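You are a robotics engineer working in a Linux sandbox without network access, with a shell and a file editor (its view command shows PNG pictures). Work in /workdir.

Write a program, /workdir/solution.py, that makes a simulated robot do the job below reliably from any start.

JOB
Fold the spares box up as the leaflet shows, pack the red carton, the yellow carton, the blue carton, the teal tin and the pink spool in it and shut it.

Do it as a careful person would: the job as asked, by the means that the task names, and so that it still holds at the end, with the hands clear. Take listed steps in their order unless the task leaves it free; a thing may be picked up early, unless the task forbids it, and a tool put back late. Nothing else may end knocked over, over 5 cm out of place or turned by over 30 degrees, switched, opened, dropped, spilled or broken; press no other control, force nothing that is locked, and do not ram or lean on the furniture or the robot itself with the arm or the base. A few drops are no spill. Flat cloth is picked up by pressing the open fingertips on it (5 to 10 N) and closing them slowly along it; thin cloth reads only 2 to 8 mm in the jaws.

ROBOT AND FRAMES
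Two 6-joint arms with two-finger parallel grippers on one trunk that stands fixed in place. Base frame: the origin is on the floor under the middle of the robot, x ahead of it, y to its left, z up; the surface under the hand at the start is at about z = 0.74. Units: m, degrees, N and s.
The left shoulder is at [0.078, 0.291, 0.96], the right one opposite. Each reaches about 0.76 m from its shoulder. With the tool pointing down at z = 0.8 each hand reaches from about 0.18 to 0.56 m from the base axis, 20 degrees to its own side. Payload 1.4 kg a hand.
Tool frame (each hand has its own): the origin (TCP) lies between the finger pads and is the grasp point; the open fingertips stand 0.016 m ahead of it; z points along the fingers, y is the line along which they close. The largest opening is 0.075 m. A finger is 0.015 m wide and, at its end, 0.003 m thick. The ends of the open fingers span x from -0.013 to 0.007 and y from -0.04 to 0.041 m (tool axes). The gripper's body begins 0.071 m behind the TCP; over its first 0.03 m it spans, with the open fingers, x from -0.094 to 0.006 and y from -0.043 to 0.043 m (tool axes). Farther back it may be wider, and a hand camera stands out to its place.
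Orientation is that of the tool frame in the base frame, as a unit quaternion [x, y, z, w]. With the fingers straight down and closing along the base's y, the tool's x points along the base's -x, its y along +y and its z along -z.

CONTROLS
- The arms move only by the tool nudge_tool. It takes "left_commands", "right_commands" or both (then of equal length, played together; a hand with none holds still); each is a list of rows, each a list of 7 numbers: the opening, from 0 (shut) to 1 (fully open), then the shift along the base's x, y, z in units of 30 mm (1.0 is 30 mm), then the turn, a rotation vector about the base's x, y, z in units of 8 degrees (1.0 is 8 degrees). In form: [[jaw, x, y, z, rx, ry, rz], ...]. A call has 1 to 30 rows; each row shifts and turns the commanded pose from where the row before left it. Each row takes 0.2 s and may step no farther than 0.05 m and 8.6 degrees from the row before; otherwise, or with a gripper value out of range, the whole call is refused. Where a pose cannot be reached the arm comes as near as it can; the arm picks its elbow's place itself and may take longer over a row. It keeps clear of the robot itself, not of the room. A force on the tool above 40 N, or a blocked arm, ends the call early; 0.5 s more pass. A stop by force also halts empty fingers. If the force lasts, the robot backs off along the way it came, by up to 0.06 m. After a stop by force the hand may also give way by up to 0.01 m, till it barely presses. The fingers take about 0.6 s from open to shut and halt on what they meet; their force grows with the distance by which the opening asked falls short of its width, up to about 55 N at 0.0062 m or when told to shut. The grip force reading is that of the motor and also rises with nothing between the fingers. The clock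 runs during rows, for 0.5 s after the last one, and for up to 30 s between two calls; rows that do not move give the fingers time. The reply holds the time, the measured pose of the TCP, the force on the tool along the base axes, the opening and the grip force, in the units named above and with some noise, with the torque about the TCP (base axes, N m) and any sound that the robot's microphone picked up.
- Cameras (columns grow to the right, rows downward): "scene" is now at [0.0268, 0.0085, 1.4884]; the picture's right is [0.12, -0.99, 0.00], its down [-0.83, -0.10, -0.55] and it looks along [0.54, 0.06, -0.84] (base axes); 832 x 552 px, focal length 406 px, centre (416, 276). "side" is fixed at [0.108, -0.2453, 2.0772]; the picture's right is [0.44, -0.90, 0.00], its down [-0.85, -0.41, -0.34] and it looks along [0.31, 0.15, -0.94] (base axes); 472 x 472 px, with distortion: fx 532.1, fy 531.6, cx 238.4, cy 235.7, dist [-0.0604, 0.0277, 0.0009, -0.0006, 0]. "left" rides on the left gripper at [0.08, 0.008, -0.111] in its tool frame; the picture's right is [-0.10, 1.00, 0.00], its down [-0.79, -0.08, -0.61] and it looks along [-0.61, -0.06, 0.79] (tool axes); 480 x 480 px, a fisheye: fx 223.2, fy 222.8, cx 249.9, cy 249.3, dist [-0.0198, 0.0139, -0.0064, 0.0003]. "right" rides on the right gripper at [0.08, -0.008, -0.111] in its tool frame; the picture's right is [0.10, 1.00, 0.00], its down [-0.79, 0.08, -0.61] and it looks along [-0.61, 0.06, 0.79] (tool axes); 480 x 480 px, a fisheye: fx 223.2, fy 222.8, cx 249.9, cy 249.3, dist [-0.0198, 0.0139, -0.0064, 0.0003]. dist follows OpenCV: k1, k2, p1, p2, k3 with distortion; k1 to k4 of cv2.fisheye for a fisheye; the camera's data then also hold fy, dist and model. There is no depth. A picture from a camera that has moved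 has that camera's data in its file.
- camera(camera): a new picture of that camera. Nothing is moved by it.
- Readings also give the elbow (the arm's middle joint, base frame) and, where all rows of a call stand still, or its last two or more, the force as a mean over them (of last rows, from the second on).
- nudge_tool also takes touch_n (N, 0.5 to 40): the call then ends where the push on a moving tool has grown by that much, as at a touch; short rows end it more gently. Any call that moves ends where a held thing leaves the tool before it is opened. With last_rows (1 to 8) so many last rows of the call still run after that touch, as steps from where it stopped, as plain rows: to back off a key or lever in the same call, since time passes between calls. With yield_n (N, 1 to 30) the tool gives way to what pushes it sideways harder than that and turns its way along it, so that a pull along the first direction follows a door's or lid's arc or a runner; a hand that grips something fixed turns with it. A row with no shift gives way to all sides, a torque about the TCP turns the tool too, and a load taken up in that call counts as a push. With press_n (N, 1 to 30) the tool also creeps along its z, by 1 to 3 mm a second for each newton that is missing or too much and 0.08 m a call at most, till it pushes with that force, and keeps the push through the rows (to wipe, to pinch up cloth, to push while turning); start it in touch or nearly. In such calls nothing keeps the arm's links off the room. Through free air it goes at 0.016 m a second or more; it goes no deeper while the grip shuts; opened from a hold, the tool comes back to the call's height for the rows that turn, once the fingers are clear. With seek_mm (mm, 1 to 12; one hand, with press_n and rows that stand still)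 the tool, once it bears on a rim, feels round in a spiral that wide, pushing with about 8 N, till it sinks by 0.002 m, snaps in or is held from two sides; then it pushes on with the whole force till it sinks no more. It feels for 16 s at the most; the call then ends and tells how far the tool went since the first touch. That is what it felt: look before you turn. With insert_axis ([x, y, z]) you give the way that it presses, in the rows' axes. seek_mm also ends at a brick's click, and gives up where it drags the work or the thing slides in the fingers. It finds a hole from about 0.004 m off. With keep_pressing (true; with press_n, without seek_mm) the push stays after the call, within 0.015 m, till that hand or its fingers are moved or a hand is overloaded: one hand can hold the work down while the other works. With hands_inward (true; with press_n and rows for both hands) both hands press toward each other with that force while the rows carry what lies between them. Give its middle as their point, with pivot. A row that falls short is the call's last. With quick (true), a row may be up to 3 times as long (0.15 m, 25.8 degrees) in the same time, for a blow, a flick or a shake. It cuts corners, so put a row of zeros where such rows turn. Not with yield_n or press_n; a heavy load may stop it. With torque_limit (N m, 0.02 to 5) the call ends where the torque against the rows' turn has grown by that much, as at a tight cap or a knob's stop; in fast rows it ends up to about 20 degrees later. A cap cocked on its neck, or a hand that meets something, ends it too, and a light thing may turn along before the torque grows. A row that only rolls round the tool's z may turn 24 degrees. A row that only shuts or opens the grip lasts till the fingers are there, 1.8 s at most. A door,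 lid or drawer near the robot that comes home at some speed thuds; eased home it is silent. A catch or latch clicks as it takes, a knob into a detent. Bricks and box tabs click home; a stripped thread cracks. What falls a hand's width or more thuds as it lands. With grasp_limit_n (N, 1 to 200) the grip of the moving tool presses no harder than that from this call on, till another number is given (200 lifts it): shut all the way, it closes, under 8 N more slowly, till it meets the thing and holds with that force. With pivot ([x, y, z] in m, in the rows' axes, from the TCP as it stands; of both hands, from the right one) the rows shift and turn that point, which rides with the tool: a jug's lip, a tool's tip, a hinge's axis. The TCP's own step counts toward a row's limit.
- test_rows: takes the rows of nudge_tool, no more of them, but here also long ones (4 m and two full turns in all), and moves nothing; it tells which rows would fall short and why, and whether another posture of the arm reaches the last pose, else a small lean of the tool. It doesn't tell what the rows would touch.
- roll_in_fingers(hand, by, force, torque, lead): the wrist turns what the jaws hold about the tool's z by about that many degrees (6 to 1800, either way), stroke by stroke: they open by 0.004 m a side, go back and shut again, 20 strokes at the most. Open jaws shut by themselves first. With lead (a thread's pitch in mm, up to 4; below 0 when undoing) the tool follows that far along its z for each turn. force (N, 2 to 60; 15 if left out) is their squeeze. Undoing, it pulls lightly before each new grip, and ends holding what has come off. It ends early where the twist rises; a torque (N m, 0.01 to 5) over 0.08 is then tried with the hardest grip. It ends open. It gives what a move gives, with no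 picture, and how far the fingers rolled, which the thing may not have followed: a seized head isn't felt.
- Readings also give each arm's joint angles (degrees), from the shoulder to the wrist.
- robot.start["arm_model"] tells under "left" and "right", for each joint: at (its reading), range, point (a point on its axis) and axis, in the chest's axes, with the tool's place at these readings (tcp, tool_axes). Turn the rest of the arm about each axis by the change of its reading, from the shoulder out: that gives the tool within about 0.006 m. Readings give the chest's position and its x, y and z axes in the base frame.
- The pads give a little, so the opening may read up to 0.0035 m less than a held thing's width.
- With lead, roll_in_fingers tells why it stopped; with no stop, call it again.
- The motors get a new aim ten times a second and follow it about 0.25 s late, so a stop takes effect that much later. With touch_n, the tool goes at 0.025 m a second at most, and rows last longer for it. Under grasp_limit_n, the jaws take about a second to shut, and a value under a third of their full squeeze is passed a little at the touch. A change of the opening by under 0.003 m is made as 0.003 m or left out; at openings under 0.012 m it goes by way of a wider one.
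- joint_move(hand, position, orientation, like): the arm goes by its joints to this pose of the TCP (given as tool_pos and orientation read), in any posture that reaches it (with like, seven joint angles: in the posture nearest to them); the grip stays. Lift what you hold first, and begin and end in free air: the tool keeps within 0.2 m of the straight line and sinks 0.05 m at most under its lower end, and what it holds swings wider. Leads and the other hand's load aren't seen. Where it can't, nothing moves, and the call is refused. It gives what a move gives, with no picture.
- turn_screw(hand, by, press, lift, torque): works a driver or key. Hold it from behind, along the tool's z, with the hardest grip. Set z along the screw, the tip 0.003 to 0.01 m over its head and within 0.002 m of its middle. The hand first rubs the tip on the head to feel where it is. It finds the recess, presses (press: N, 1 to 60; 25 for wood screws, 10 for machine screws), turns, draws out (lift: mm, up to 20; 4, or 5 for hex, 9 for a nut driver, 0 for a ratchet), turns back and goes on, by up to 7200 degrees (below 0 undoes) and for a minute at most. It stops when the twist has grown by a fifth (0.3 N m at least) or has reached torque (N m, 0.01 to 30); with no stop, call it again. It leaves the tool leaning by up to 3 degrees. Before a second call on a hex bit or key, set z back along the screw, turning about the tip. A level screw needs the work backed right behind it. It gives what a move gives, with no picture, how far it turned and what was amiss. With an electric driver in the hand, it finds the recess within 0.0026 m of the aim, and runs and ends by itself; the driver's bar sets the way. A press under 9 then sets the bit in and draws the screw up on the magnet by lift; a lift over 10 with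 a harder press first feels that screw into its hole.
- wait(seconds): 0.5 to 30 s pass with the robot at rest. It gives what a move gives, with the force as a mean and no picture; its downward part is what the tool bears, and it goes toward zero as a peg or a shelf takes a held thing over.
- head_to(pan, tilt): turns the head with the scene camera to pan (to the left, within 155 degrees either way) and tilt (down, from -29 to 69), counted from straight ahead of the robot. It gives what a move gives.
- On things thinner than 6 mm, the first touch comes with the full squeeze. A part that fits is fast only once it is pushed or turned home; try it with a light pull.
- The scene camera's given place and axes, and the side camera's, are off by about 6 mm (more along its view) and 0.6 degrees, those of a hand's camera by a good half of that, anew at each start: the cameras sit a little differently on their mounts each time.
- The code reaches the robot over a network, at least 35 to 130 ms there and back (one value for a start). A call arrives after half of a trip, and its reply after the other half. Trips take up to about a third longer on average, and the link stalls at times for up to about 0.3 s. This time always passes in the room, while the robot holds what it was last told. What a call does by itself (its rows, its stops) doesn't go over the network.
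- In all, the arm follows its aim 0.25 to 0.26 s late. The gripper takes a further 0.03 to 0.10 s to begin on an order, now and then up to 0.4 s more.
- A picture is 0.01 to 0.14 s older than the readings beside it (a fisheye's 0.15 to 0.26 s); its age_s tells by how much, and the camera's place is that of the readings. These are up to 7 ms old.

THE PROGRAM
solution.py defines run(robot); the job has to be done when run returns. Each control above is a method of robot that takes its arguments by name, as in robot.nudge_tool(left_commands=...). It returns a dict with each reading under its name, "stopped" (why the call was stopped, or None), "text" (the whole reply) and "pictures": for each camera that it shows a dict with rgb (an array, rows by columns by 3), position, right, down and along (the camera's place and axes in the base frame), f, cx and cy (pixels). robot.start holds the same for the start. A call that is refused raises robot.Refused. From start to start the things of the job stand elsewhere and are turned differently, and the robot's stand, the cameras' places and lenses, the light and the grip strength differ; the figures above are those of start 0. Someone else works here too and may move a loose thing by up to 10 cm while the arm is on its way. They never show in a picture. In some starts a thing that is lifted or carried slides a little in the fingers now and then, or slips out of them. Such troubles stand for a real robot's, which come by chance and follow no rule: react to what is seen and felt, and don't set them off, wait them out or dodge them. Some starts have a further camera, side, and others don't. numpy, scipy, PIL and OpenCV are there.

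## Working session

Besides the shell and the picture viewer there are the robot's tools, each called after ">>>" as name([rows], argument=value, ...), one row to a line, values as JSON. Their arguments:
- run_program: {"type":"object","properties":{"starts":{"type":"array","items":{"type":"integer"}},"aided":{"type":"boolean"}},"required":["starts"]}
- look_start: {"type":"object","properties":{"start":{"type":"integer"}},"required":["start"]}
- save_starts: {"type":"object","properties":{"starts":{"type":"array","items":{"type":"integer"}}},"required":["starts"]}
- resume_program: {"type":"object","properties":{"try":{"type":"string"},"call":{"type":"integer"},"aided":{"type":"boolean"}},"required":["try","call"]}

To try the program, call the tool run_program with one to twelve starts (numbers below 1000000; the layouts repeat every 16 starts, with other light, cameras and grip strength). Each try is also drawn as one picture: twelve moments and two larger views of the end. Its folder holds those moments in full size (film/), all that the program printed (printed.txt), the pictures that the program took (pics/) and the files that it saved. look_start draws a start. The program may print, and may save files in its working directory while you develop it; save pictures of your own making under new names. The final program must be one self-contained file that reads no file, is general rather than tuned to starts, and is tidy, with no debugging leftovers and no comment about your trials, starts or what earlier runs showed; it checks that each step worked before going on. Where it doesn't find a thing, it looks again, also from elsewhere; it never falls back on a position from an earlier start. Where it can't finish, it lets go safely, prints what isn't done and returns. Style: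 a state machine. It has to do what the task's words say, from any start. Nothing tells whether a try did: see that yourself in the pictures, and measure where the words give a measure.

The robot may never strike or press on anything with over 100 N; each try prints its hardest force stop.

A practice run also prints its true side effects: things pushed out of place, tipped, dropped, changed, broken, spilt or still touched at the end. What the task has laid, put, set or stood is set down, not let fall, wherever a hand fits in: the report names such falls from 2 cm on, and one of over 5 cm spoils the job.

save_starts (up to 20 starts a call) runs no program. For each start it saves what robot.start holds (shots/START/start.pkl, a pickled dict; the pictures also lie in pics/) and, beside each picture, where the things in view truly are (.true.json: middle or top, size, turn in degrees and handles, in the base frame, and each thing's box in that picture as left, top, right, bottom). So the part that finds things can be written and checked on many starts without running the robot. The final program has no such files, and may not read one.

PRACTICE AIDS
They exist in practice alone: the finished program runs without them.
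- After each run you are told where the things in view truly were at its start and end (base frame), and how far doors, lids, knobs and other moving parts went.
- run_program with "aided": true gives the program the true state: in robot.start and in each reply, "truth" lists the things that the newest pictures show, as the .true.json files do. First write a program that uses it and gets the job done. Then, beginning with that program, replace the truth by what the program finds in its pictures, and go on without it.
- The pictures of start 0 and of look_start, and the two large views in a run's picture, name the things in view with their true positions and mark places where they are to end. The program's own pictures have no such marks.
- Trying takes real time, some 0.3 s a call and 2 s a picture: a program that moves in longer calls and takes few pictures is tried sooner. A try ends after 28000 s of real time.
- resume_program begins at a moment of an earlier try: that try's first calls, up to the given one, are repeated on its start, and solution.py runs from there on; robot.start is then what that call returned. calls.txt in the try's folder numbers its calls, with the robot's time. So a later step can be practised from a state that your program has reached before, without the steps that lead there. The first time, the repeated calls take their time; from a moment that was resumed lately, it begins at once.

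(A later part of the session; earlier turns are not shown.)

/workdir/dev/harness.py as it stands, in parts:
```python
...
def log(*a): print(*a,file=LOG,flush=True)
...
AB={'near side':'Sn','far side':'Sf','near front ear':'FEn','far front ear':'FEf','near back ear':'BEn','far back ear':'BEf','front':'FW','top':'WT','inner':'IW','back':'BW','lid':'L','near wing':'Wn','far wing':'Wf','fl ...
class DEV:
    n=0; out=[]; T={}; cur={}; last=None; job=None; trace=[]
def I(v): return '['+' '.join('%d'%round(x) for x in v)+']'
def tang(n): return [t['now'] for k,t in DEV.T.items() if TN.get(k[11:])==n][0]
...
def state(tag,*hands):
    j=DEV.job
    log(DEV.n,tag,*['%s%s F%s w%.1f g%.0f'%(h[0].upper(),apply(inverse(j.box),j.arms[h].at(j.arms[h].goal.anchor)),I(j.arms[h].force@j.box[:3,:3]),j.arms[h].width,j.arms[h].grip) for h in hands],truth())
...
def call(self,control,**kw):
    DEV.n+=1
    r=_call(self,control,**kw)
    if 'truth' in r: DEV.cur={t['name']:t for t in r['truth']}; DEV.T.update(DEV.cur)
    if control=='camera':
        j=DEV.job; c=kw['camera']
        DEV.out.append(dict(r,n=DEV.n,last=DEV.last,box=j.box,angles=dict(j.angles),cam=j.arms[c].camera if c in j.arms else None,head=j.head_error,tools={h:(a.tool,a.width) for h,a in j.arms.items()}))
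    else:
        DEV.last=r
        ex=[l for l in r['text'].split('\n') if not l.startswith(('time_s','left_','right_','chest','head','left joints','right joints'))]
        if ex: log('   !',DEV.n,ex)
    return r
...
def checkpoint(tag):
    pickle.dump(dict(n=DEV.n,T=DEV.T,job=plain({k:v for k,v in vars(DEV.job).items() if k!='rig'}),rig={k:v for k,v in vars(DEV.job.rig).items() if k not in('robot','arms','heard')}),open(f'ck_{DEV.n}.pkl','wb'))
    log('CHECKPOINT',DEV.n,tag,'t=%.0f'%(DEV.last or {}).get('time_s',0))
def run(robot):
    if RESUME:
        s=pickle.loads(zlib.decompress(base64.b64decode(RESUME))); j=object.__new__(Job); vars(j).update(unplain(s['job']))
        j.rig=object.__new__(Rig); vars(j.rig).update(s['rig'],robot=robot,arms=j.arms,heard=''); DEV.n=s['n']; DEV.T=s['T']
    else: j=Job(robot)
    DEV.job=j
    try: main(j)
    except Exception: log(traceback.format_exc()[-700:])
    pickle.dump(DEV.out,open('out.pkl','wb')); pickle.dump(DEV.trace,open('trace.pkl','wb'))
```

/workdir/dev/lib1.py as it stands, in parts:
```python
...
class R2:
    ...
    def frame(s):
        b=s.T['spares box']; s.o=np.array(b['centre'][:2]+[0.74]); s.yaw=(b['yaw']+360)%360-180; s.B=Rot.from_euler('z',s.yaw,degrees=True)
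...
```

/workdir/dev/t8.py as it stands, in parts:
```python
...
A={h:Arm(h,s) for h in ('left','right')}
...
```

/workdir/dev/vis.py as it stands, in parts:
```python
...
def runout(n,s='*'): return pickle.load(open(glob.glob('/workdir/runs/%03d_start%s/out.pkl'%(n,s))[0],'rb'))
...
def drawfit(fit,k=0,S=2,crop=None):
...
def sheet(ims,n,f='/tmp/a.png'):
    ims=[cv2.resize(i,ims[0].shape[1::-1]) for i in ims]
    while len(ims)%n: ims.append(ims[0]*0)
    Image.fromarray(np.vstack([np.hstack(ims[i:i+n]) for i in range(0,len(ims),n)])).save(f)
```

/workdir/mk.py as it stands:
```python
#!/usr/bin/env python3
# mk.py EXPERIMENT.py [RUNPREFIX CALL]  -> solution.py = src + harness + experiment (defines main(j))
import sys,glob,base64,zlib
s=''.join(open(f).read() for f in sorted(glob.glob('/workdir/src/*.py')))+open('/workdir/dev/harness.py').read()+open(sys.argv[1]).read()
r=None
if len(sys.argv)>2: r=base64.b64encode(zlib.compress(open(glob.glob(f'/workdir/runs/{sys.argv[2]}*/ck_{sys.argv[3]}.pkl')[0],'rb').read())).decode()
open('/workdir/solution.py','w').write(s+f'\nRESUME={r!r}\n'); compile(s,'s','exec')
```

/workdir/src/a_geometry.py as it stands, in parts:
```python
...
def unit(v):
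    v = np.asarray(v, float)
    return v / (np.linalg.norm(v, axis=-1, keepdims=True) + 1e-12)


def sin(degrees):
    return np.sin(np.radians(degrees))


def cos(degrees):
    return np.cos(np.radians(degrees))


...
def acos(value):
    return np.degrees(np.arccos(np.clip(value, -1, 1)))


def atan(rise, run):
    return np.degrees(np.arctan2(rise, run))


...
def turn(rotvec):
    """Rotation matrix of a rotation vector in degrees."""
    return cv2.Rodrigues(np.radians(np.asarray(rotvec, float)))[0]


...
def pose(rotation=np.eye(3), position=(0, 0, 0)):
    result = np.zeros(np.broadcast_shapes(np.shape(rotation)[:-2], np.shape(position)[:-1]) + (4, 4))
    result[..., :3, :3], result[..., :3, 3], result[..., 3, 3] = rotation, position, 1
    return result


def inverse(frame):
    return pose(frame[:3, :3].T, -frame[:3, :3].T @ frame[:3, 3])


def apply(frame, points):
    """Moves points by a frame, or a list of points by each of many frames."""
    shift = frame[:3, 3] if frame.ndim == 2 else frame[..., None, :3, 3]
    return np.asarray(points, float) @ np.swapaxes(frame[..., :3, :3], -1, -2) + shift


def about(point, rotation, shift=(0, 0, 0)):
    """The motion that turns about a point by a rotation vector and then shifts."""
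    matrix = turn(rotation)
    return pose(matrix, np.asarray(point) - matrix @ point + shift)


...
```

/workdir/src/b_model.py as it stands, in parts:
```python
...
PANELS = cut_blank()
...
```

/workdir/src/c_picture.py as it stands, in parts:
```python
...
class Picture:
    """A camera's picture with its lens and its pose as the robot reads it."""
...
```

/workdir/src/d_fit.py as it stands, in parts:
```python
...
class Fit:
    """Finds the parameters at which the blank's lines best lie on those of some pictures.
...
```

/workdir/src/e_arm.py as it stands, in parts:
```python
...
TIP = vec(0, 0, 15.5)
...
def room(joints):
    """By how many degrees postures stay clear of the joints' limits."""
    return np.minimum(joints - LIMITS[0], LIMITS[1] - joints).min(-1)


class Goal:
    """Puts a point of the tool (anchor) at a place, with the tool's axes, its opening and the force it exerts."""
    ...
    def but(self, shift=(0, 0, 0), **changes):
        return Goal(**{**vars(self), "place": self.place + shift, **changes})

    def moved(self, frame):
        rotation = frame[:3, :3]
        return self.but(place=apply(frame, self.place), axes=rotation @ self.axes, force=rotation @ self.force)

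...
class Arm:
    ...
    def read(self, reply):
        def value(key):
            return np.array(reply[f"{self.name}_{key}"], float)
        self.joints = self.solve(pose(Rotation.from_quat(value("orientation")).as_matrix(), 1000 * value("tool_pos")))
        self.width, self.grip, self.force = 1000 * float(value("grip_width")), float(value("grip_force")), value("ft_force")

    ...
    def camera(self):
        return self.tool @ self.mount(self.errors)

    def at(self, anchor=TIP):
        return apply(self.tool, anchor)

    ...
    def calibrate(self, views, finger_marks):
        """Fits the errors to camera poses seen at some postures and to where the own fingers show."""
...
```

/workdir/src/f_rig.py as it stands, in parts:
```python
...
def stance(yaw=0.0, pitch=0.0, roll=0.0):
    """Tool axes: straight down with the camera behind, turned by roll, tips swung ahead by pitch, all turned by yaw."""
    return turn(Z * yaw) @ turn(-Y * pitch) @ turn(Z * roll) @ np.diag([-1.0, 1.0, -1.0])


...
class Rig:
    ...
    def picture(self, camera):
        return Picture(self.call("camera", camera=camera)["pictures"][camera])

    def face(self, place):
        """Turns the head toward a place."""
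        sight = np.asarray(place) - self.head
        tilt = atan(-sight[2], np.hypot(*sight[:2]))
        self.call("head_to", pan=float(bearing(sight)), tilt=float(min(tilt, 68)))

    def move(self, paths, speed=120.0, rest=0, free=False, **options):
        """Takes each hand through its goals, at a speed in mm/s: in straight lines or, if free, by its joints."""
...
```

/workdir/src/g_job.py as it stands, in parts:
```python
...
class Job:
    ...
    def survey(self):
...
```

```bash
cd /workdir
sed -i "s#open(sys.argv\[1\]).read()#open('/workdir/exp/lib.py').read()+open(sys.argv[1]).read()#" mk.py
python3 - <<'EOF'
s=open('/workdir/dev/harness.py').read()
s=s.replace("pickle.dump(dict(n=DEV.n,T=DEV.T,","pickle.dump(dict(n=DEV.n,tag=tag,T=DEV.T,").replace("DEV.T=s['T']","DEV.T=s['T']; DEV.tag=s['tag']").replace("n=0; out=[];","n=0; tag=None; out=[];")
s=s.replace("dict(r,n=DEV.n,","dict(r,n=DEV.n,T=dict(DEV.T),")
open('/workdir/dev/harness.py','w').write(s)
EOF
cat > exp/lib.py <<'EOF'

def go(tag,h,g,speed=40,rest=0,**o):
    j=DEV.job
    r=j.rig.move({h:[x.moved(j.box) for x in (g if isinstance(g,list) else [g])]},speed,rest,**o)
    if tag: state(tag,h)
    return r
def here(h): return DEV.job.arms[h].goal.moved(inverse(DEV.job.box))
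def rise(h,z,**ch):
    g=here(h).but(force=(0,0,0),**ch); go('',h,[g,g.but((0,0,z-g.place[2]))],80)
def look(h,loose={},shift=4,head=True):
    j=DEV.job
    p=j.rig.picture(h); cam=j.arms[h].camera; tip=j.arms[h].at(); names=list(loose)
    def placed(x): return j.box@about((0,0,0),Z*x[0],(x[1],x[2],0))
    def model(x): return [inverse(placed(x))@about(tip,(x[3],x[4],0),Z*x[5])@cam],{**j.angles,**{n:j.angles[n]+d for n,d in zip(names,x[6:])}}
    f=Fit([p],model,[shift/3,shift,shift,.4,.4,1]+list(loose.values()))
    j.box=placed(f.x); j.angles=f.angles
    if head: j.rig.picture('scene')
    log('  look',len(DEV.out)-1-head,f.matched,'%.2f'%f.share,f.x[:6],' '.join('%s %.0f(%.0f)'%(AB[n],f.angles[n],tang(n)) for n in names))
def stages(*fs):
    names=[f.__name__ for f in fs]; k=names.index(DEV.tag)+1 if DEV.tag else 0
    for f in fs[k:]: f(DEV.job); checkpoint(f.__name__)
def cal(j):
    j.survey(); j.calibrate(); j.rig.face(apply(j.box,(0,-40,0))); j.rig.picture('scene')
def drag(h,at,R,shift,N=8):
    j=DEV.job; g=Goal(at,R,70)
    go('',h,g.but((0,0,70)),150,free=True); go('',h,g.but((0,0,-2)),60); g=g.but(force=(0,0,-N)); go('',h,g)
    go('drag',h,g.but(shift,force=g.force+0.45*N*unit(shift)),60,rest=2); rise(h,70)
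    j.box=j.box@pose(position=shift); look(h,shift=12)
def ratchet(h,name,L,along,sign,target,tilt=45,N=24):
    """one stage"""
    j=DEV.job; P=PANELS[name]; A=j.arms[h]; rest=j.angles[name]; out=P.outward
    c=P.hinge+np.abs(P.axis)*along+Z*1.5
    R0=np.array([np.cross(-sign*out,-Z),-sign*out,-Z]).T
    first=rest<3
    a=14 if first else min(69-L*cos(rest),L+7)
    def G(phi,w,o=None,N=N,side=0): return Goal(c-out*(a+2.7),turn(P.axis*phi)@R0,w if o is None else o,(0,sign*(w/2+2.7),15.5),-Z*N-out*side)
    w0=min(75,a+L*cos(rest)+8); p0=-3.5 if first else -1
    go('',h,G(0,w0,N=0).but(Z*70),150,free=True,grasp_limit_n=200)
    go('',h,G(p0,w0,N=0).but(Z*7),70,rest=2)
    go('',h,[G(p0,w0,N=0).but(-Z*1.5),G(p0,w0)],30)
    s=L*sin(rest-p0)-a*sin(p0)-2.5
    def width(phi,th): return a*cos(phi)+L*cos(th-phi)+1.5*sin(th-phi)-1.5*sin(phi) if th<90+phi else (a*sin(th)+1.5-1.5*cos(th))/sin(th-phi)
    def stick(phi): return phi+90-acos((s+a*sin(phi))/L)
    if rest<55:
        go('sq',h,G(p0,width(p0,rest),0,side=4),rest=6,grasp_limit_n=13)
        for phis,S in (((5,),14),((12,),15),((20,),16),((30,),16.1),((tilt,),16.2)):
            go(f'p{phis[-1]} exp{stick(phis[-1]):.0f}',h,[G(p,min(A.width,width(p,stick(p))),0,side=5) for p in phis],grasp_limit_n=S if rest<15 else 12)
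        w=A.width; phi=tilt
        go('end',h,G(phi,w,0),rest=2); w=A.width
    else:
        r=L-15; path=[G(p0,width(p0,rest))]
        for th in list(range(int(rest)+10,target-4,10))+[target]:
            phi=min(tilt,atan(r*sin(th),a+r*cos(th)),(th-rest)*1.0); w=width(phi,th); path.append(G(phi,w))
        k=len(path)//2
        go('mid',h,path[:k],grasp_limit_n=200); go('mid',h,path[k:-2]); go('end',h,path[-2:],rest=3)
    go('',h,G(phi*0.7,75),rest=2,grasp_limit_n=200)
    go('',h,[G(phi*0.5,75,N=0),G(0,75,N=0).but(Z*70)],70,rest=1)
    j.angles[name]=tang(name)+3
    look(h,{name:8})
EOF
cat > exp/e6.py <<'EOF'
def dr(j): drag('right',(0,-60,3),stance(0,10),(-20,0,0))
def near(j):
    for k in range(4):
        ratchet('right','near side',49.5,0,-1,150,42)
        if j.angles['near side']>80: break
def far(j):
    for k in range(4):
        ratchet('right','far side',49.5,0,1,150,45)
        if j.angles['far side']>80: break
def main(j): stages(cal,dr,near,far)
EOF
./mk.py exp/e6.py; python3 -c "
exec(open('/workdir/dev/vis.py').read())
for out,sign in ((-X,-1),(X,1)): print(np.cross(-sign*out,-Z))"
```

```text
[ 0. -1.  0.]
[ 0. -1.  0.]
```

>>> run_program(starts=[11], aided=true)

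```text
start 11: the program ran to its end; ended at 336 s after 158 calls; force stops 0; side effects: none; picture: runs/020_start11/film.png
truly, at the start (base frame, m): spares box middle [0.439, -0.161, 0.741], turned -179.0 degrees; red carton middle [0.283, 0.11, 0.751], turned -91.0 degrees; spares box inside top [0.439, -0.163, 0.743], turned -179.0 degrees; yellow carton middle [0.372, 0.09, 0.751], turned -105.0 degrees; blue carton middle [0.527, 0.086, 0.751], turned -97.0 degrees; teal tin middle [0.365, 0.164, 0.751], turned -97.0 degrees; pink spool middle [0.477, 0.172, 0.748], turned -100.0 degrees; spares box right side middle [0.313, -0.163, 0.741], turned to 0.0 degrees (shut 90.0, open 0.0); spares box right back ear middle [0.316, -0.279, 0.741], turned to 0.0 degrees (shut 90.0, open 0.0); spares box right front ear middle [0.311, -0.046, 0.741], turned to -0.0 degrees (shut 90.0, open 0.0); spares box back wall middle [0.442, -0.277, 0.741], turned to -0.0 degrees (shut 90.0, open 0.0); spares box front wall middle [0.437, -0.045, 0.741], turned to -0.0 degrees (shut 90.0, open 0.0); spares box wall top middle [0.437, -0.017, 0.741], turned to -0.0 degrees (shut 90.0, open 0.0); spares box inner wall middle [0.436, 0.011, 0.741], turned to 0.0 degrees (shut 90.0, open 0.0); spares box left side middle [0.566, -0.159, 0.741], turned to 0.0 degrees (shut 90.0, open 0.0); spares box left back ear middle [0.568, -0.274, 0.741], turned to 0.0 degrees (shut 90.0, open 0.0)
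truly, at the end (base frame, m): spares box middle [0.382, -0.172, 0.742], turned -174.0 degrees; red carton middle [0.283, 0.11, 0.751], turned -91.0 degrees; spares box inside top [0.382, -0.174, 0.743], turned -174.0 degrees; yellow carton middle [0.372, 0.09, 0.751], turned -105.0 degrees; blue carton middle [0.527, 0.086, 0.751], turned -97.0 degrees; teal tin middle [0.365, 0.164, 0.751], turned -97.0 degrees; pink spool middle [0.477, 0.172, 0.748], turned -100.0 degrees; spares box left side middle [0.503, -0.159, 0.756], turned to 34.8 degrees (shut 90.0, open 0.0); spares box left front ear middle [0.49, -0.042, 0.756], turned to 0.2 degrees (shut 90.0, open 0.0); spares box left back ear middle [0.516, -0.274, 0.756], turned to 0.1 degrees (shut 90.0, open 0.0); box leaflet middle [0.721, -0.204, 0.873], turned -93.0 degrees; spares box front wall middle [0.369, -0.057, 0.742], turned to 0.2 degrees (shut 90.0, open 0.0); spares box back wall middle [0.395, -0.288, 0.742], turned to 0.1 degrees (shut 90.0, open 0.0); spares box wall top middle [0.366, -0.029, 0.742], turned to -0.1 degrees (shut 90.0, open 0.0); spares box inner wall middle [0.363, -0.002, 0.742], turned to -0.0 degrees (shut 90.0, open 0.0); spares box left lid wing middle [0.523, -0.388, 0.742], turned to 0.0 degrees (shut 90.0, open 0.0)
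truly, parts that move: spares box right side turns from 90 (shut) to 0 (open) degrees: 0 at the start, 0 to 116.9 on the way, 65.6 at the end; spares box right back ear turns from 90 (shut) to 0 (open) degrees: 0 at the start, 0 to 0.2 on the way, 0.2 at the end; spares box right front ear turns from 90 (shut) to 0 (open) degrees: -0 at the start, -0 to 0.2 on the way, 0.2 at the end; spares box back wall turns from 90 (shut) to 0 (open) degrees: -0 at the start, -0 to 1.7 on the way, 0.1 at the end; spares box front wall turns from 90 (shut) to 0 (open) degrees: -0 at the start, -0 to 1.2 on the way, 0.2 at the end; spares box wall top turns from 90 (shut) to 0 (open) degrees: -0 at the start, -0.1 to -0 on the way, -0.1 at the end; spares box inner wall turns from 90 (shut) to 0 (open) degrees: 0 at the start, 0 to 0 on the way, -0 at the end; spares box left side turns from 90 (shut) to 0 (open) degrees: 0 at the start, 0 to 65.5 on the way, 34.8 at the end
```

```bash
cd /workdir && ./lg
```

```text
== 020_start11
left 8 0.9750693589732696 [ 0.7  0.4  0.4 -1.6  1.2 -0.5  0.5  0.2 -0.3  0.   3.3 -4.4  0.3 -0.4 -0.   0.7  2.5  3.4]
right 8 1.0725483989569733 [ 1.3  0.4  1.   2.6  3.5 -0.6  0.   0.1  0.1  0.3  0.7  5.5  0.4 -0.2  0.6 24.3  5.3  4.6]
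CHECKPOINT 39 cal t=76
43 drag R[-22.4 -61.3   3.2] F[4 0 10] w68.9 g0  box[426 -162 0] 1
  look 18 133 0.93 [ 0.3  5.7  0.1 -0.  -0.5  0.2] 
CHECKPOINT 46 dr t=88
50 sq R[-91.2   1.5   1.8] F[-3 2 24] w62.2 g15  box[421 -162 0] 1
51 p5 exp8 R[-90.    1.    1.6] F[-4 2 22] w61.8 g14 Sn=10 box[421 -162 0] 1
52 p12 exp17 R[-89.2   0.8   1.4] F[-8 0 21] w61.2 g10 Sn=19 box[421 -162 0] 1
53 p20 exp27 R[-87.9   0.4   0.4] F[-7 1 23] w60.1 g11 Sn=29 box[421 -162 0] 1
54 p30 exp40 R[-76.8   1.2  -6.2] F[-6 1 22] w32.8 g0 Sn=10 box[422 -162 0] 1
55 p42 exp55 R[-74.5   1.5 -11.9] F[-7 -1 20] w0.0 g1 Sn=10 box[422 -162 0] 1
56 end R[-87.6   1.3  -2.3] F[-2 1 22] w0.0 g2 Sn=10 box[422 -162 0] 1
  look 20 87 0.82 [ 0.3 -4.5 -1.7  0.1 -0.   0.5] Sn 16(10)
64 sq R[-78.7   1.    1.7] F[-3 2 23] w69.2 g15 Sn=10 box[422 -162 0] 1
65 p5 exp22 R[-77.4   1.    1.3] F[-6 1 23] w68.6 g12 Sn=18 box[422 -162 0] 1
66 p12 exp32 R[-76.7   0.7   1.2] F[-6 1 23] w67.2 g14 Sn=29 box[422 -162 0] 2
67 p20 exp43 R[-76.2   0.7   0.4] F[-4 1 22] w64.4 g9 Sn=41 box[422 -162 0] 2
68 p30 exp58 R[-77.    1.1  -1.8] F[-6 0 20] w54.6 g6 Sn=49 box[427 -163 0] 1
69 p42 exp74 R[-81.    1.2  -4.1] F[-10 1 23] w44.9 g9 Sn=52 box[435 -163 0] 1
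70 end R[-85.4   1.7  -0.9] F[0 2 22] w44.9 g8 Sn=54 box[435 -163 0] 1
  look 22 31 0.29 [-1.4 -0.4 -2.  -0.3 -0.1 -0.1] Sn 28(16)
78 sq R[-68.3   1.1   2. ] F[-1 1 22] w52.8 g12 Wn=1 Sn=16 box[439 -163 0] 0
79 p5 exp35 R[-74.4   0.2   1.6] F[-6 2 20] w52.2 g8 Wn=1 Sn=24 box[439 -163 0] 0
80 p12 exp46 R[-73.9  -0.2   0.8] F[-8 1 24] w50.8 g10 Wn=1 Sn=32 box[439 -163 0] 0
81 p20 exp59 R[-74.2  -0.   -0.3] F[-6 0 21] w44.4 g14 Wn=1 Sn=40 box[442 -164 0] 0
82 p30 exp75 R[-76.1  -0.2  -0.3] F[-9 -1 23] w44.0 g12 Wn=1 Sn=50 box[443 -164 0] 0
83 p42 exp94 R[-75.2   0.2  -1.4] F[-5 1 24] w43.6 g9 Wn=1 Sn=62 box[443 -164 0] 0
84 end R[-76.4   0.6  -1.1] F[0 1 22] w43.6 g9 Wn=1 Sn=62 box[443 -164 0] 0
  look 24 27 0.25 [ 0.1 -3.   0.7 -0.2 -0.2  0.3] Sn 39(33)
92 sq R[-55.5   1.9   2.9] F[-1 -1 20] w32.2 g6 Wn=1 Sn=48 box[443 -163 0] 0
93 p5 exp46 R[-58.1   1.6   0.7] F[-3 0 20] w2.4 g32 Wn=1 Sn=92 box[443 -163 0] 0
94 p12 exp59 R[-70.9   0.    0.7] F[-8 2 23] w2.8 g14 Wn=1 Sn=99 box[444 -163 0] 0
95 p20 exp74 R[-70.1   0.4   0. ] F[-10 0 24] w3.1 g15 Wn=1 Sn=106 box[444 -163 0] 0
96 p30 exp95 R[-54.    0.2  -1.1] F[-9 -1 25] w3.8 g14 Wn=1 Sn=111 box[460 -163 0] 0
97 p42 exp132 R[-42.2   1.   -1.9] F[-11 -1 26] w6.8 g13 Wn=1 Sn=116 box[471 -162 0] 1
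98 end R[-41.9   2.1  -2.8] F[2 0 25] w6.1 g9 Wn=1 Sn=117 box[471 -162 0] 1
  look 26 32 0.29 [ 2.7 -6.7 -0.6  0.  -0.4  0.6] Sn 60(66)
CHECKPOINT 102 near t=201
106 sq R[91.8  0.6 -3.8] F[3 0 21] w37.0 g4 Sn=66 box[451 -162 0] 3
107 p5 exp8 R[83.4  0.9 -6.3] F[7 1 20] w0.0 g0 Sn=66 box[451 -162 0] 3
108 p12 exp17 R[86.5  1.2 -5.5] F[7 2 19] w0.0 g0 Sn=66 box[439 -164 0] 4
109 p20 exp27 R[80.2  1.  -6. ] F[7 2 20] w0.0 g0 Sn=66 box[434 -164 0] 4
110 p30 exp40 R[75.9  0.5 -6.9] F[6 2 20] w0.0 g0 Sn=66 box[431 -165 0] 4
111 p45 exp58 R[ 72.5  -0.1 -11. ] F[8 1 19] w0.0 g0 Sn=66 box[430 -165 0] 4
112 end R[75.5 -1.5 -6.6] F[0 0 22] w0.0 g0 Sn=66 box[430 -165 0] 4
  look 28 98 0.84 [ 1.4 16.8 -1.9 -0.1  0.3  0.9] Sf -0(0)
120 sq R[86.1  1.6 -3. ] F[3 0 20] w64.2 g10  box[428 -166 0] 4
121 p5 exp8 R[78.4 -1.  -4.5] F[7 1 22] w63.7 g15 Sf=10 box[428 -166 0] 4
122 p12 exp17 R[76.4 -1.2 -5. ] F[7 1 22] w63.0 g11 Sf=18 Sn=66 box[428 -166 0] 4
123 p20 exp27 R[70.3 -2.8 -7.3] F[7 0 21] w49.0 g0 Sf=8 Sn=66 box[427 -166 0] 4
124 p30 exp39 R[ 52.9  -4.3 -16.2] F[5 1 22] w0.0 g0 Sf=8 Sn=66 box[427 -166 0] 4
125 p45 exp58 R[ 70.6  -2.4 -12.2] F[7 2 21] w0.0 g0 Sf=8 Sn=66 box[427 -165 0] 4
126 end R[73.9 -2.5 -7. ] F[2 0 22] w0.0 g0 Sf=8 Sn=66 box[427 -165 0] 4
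  look 30 98 0.86 [ 0.4  1.1  3.2 -0.3  0.4  0.3] Sf 7(8)
134 sq R[73.4 -0.4 -3.8] F[3 0 21] w64.6 g11 Sf=8 Sn=66 box[423 -166 0] 5
135 p5 exp12 R[70.8 -1.2 -4.3] F[8 1 20] w64.1 g9 Sf=16 Sn=66 box[423 -166 0] 5
136 p12 exp22 R[68.6 -1.4 -4.7] F[8 1 22] w63.2 g12 Sf=25 Sn=66 box[423 -166 0] 5
137 p20 exp33 R[67.5 -1.5 -6.3] F[9 1 20] w55.0 g7 Sf=32 Sn=66 box[419 -167 0] 5
138 p30 exp47 R[64.6 -0.4 -7.9] F[7 1 22] w45.0 g14 Sf=31 Sn=66 box[407 -168 0] 5
139 p45 exp67 R[ 65.   -1.3 -10.3] F[7 1 21] w44.8 g11 Sf=46 Sn=66 box[406 -168 0] 5
140 end R[68.  -1.5 -6.2] F[0 1 22] w44.8 g12 Sf=46 Sn=66 box[406 -168 0] 5
  look 32 90 0.90 [  1.1 -19.3  -1.    0.4  -0.4  -0.4] Sf 15(19)
148 sq R[71.6  1.  -2.3] F[2 0 20] w59.3 g11 Sf=20 Sn=66 box[403 -169 0] 6
149 p5 exp21 R[71.6  0.9 -4. ] F[5 1 20] w57.0 g8 Sf=28 Sn=66 box[402 -169 0] 6
150 p12 exp31 R[70.9  1.3 -4.9] F[6 1 19] w51.4 g11 Sf=36 Sn=66 box[400 -169 0] 6
151 p20 exp43 R[68.5  1.7 -6.1] F[5 0 20] w43.8 g13 Sf=42 Sn=66 box[392 -171 0] 6
152 p30 exp57 R[63.4  1.  -5.6] F[5 2 22] w43.0 g8 Sf=50 Sn=66 box[384 -172 0] 6
153 p45 exp78 R[ 60.    0.2 -10.4] F[6 0 23] w43.0 g8 Sf=65 Sn=66 box[384 -172 0] 6
154 end R[62.  -1.5 -8.1] F[1 0 24] w43.0 g9 Sf=66 Sn=66 box[384 -172 0] 6
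  look 34 35 0.30 [ 0.6  8.8 -4.2 -0.2  0.3  0.6] Sf 41(35)
CHECKPOINT 158 far t=335
```

```bash
cd /workdir
cat > dev/t9.py <<'EOF'
exec(open('/workdir/dev/vis.py').read())
out=runout(20); ims=[]
for i,n,a in ((22,'near side',19),(24,'near side',36),(26,'near side',69),(34,'far side',38)):
    r=out[i]; p=Picture(r['pictures']['right']); cam=r['cam']; tip=apply(r['tools']['right'][0],TIP)
    def placed(x): return r['box']@about((0,0,0),Z*x[0],(x[1],x[2],0))
    def model(x): return [inverse(placed(x))@about(tip,(x[3],x[4],0),Z*x[5])@cam],{**r['angles'],n:a+x[6]}
    for sh in (4,12):
        f=Fit([p],model,[sh/3,sh,sh,.4,.4,1,8]); print(i,f.matched,f.share,f.x)
    ims.append(drawfit(f,0,1.6))
sheet(ims,2)
EOF
python3 dev/t9.py
```

```text
22 32 0.2962962962962963 [-1.4 -0.4 -2.  -0.3 -0.1 -0.1  9.5]
22 83 0.8058252427184466 [-1.4 18.  -2.2 -0.1  0.2  0.7  0.7]
24 27 0.24770642201834864 [ 0.1 -3.   0.7 -0.2 -0.2  0.3  3. ]
24 82 0.803921568627451 [-0.1 22.5  1.1  0.2  0.2  0.7  1.5]
26 32 0.2882882882882883 [ 2.7 -6.7 -0.6  0.  -0.4  0.6 -9.1]
26 82 0.82 [ 2.9 34.8  1.7  0.1 -0.1  0.3 -3.1]
34 34 0.288135593220339 [ 0.6  8.9 -4.2 -0.2  0.3  0.5  2.5]
34 82 0.8631578947368421 [  0.4 -25.6  -3.3   0.5  -0.2  -0.2  -3.9]
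```

View /tmp/a.png

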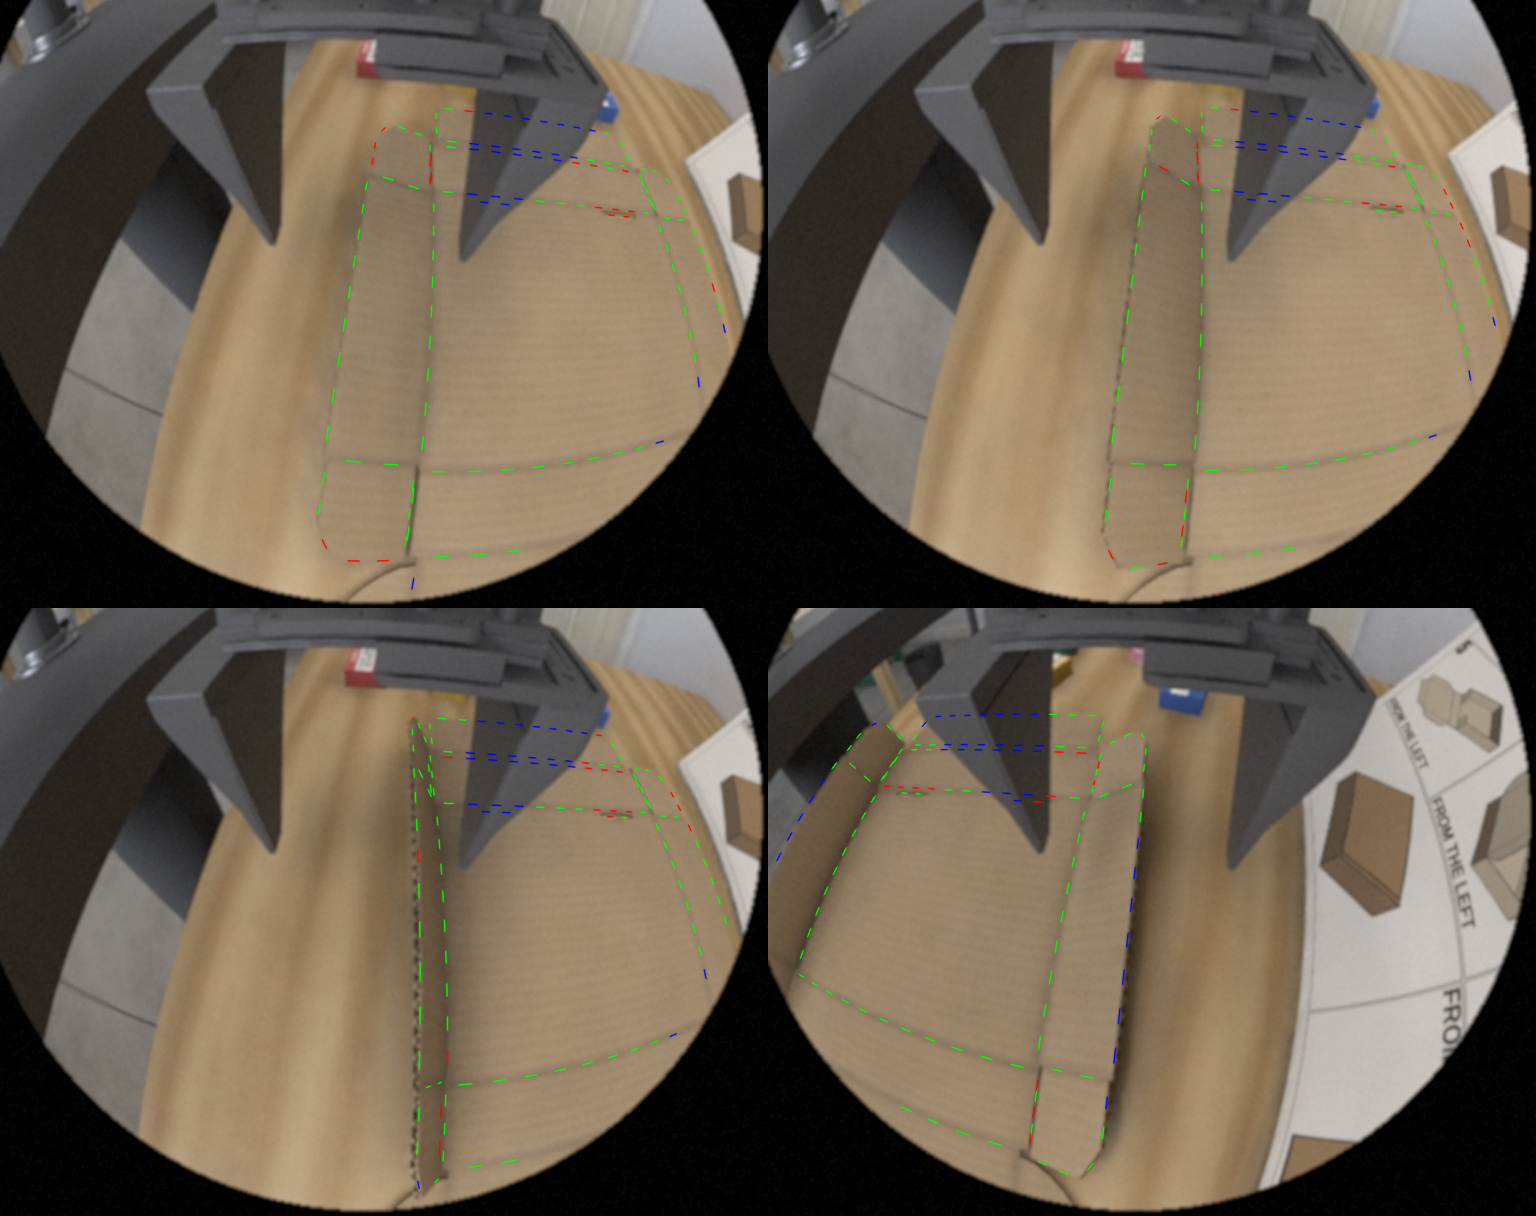

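```bash
cd /workdir && wc -l src/*.py dev/*.py exp/*.py && cat mk.py lg
```

```text
   96 src/a_geometry.py
   77 src/b_model.py
   45 src/c_picture.py
  215 src/d_fit.py
  161 src/e_arm.py
  108 src/f_rig.py
   57 src/g_job.py
   36 dev/cam.py
   59 dev/harness.py
   32 dev/kin.py
   23 dev/lib0.py
   61 dev/lib1.py
   33 dev/lib2.py
   24 dev/mont.py
   16 dev/t1.py
   15 dev/t2.py
   23 dev/t3.py
   15 dev/t4.py
   20 dev/t5.py
   14 dev/t6.py
   45 dev/t7.py
   40 dev/t8.py
   10 dev/t9.py
   20 dev/vis.py
   27 exp/e1.py
   25 exp/e2.py
   34 exp/e3.py
   26 exp/e4.py
   31 exp/e5.py
   10 exp/e6.py
   59 exp/lib.py
 1457 total
#!/usr/bin/env python3
# mk.py EXPERIMENT.py [RUNPREFIX CALL]  -> solution.py = src + harness + experiment (defines main(j))
import sys,glob,base64,zlib
s=''.join(open(f).read() for f in sorted(glob.glob('/workdir/src/*.py')))+open('/workdir/dev/harness.py').read()+open('/workdir/exp/lib.py').read()+open(sys.argv[1]).read()
r=None
if len(sys.argv)>2: r=base64.b64encode(zlib.compress(open(glob.glob(f'/workdir/runs/{sys.argv[2]}*/ck_{sys.argv[3]}.pkl')[0],'rb').read())).decode()
open('/workdir/solution.py','w').write(s+f'\nRESUME={r!r}\n'); compile(s,'s','exec')
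#!/bin/bash
n=$(ls /workdir/runs | tail -1 | cut -c1-3); for d in /workdir/runs/${1:-$n}*; do echo "== $(basename $d)"; cat $d/log.txt; done
```

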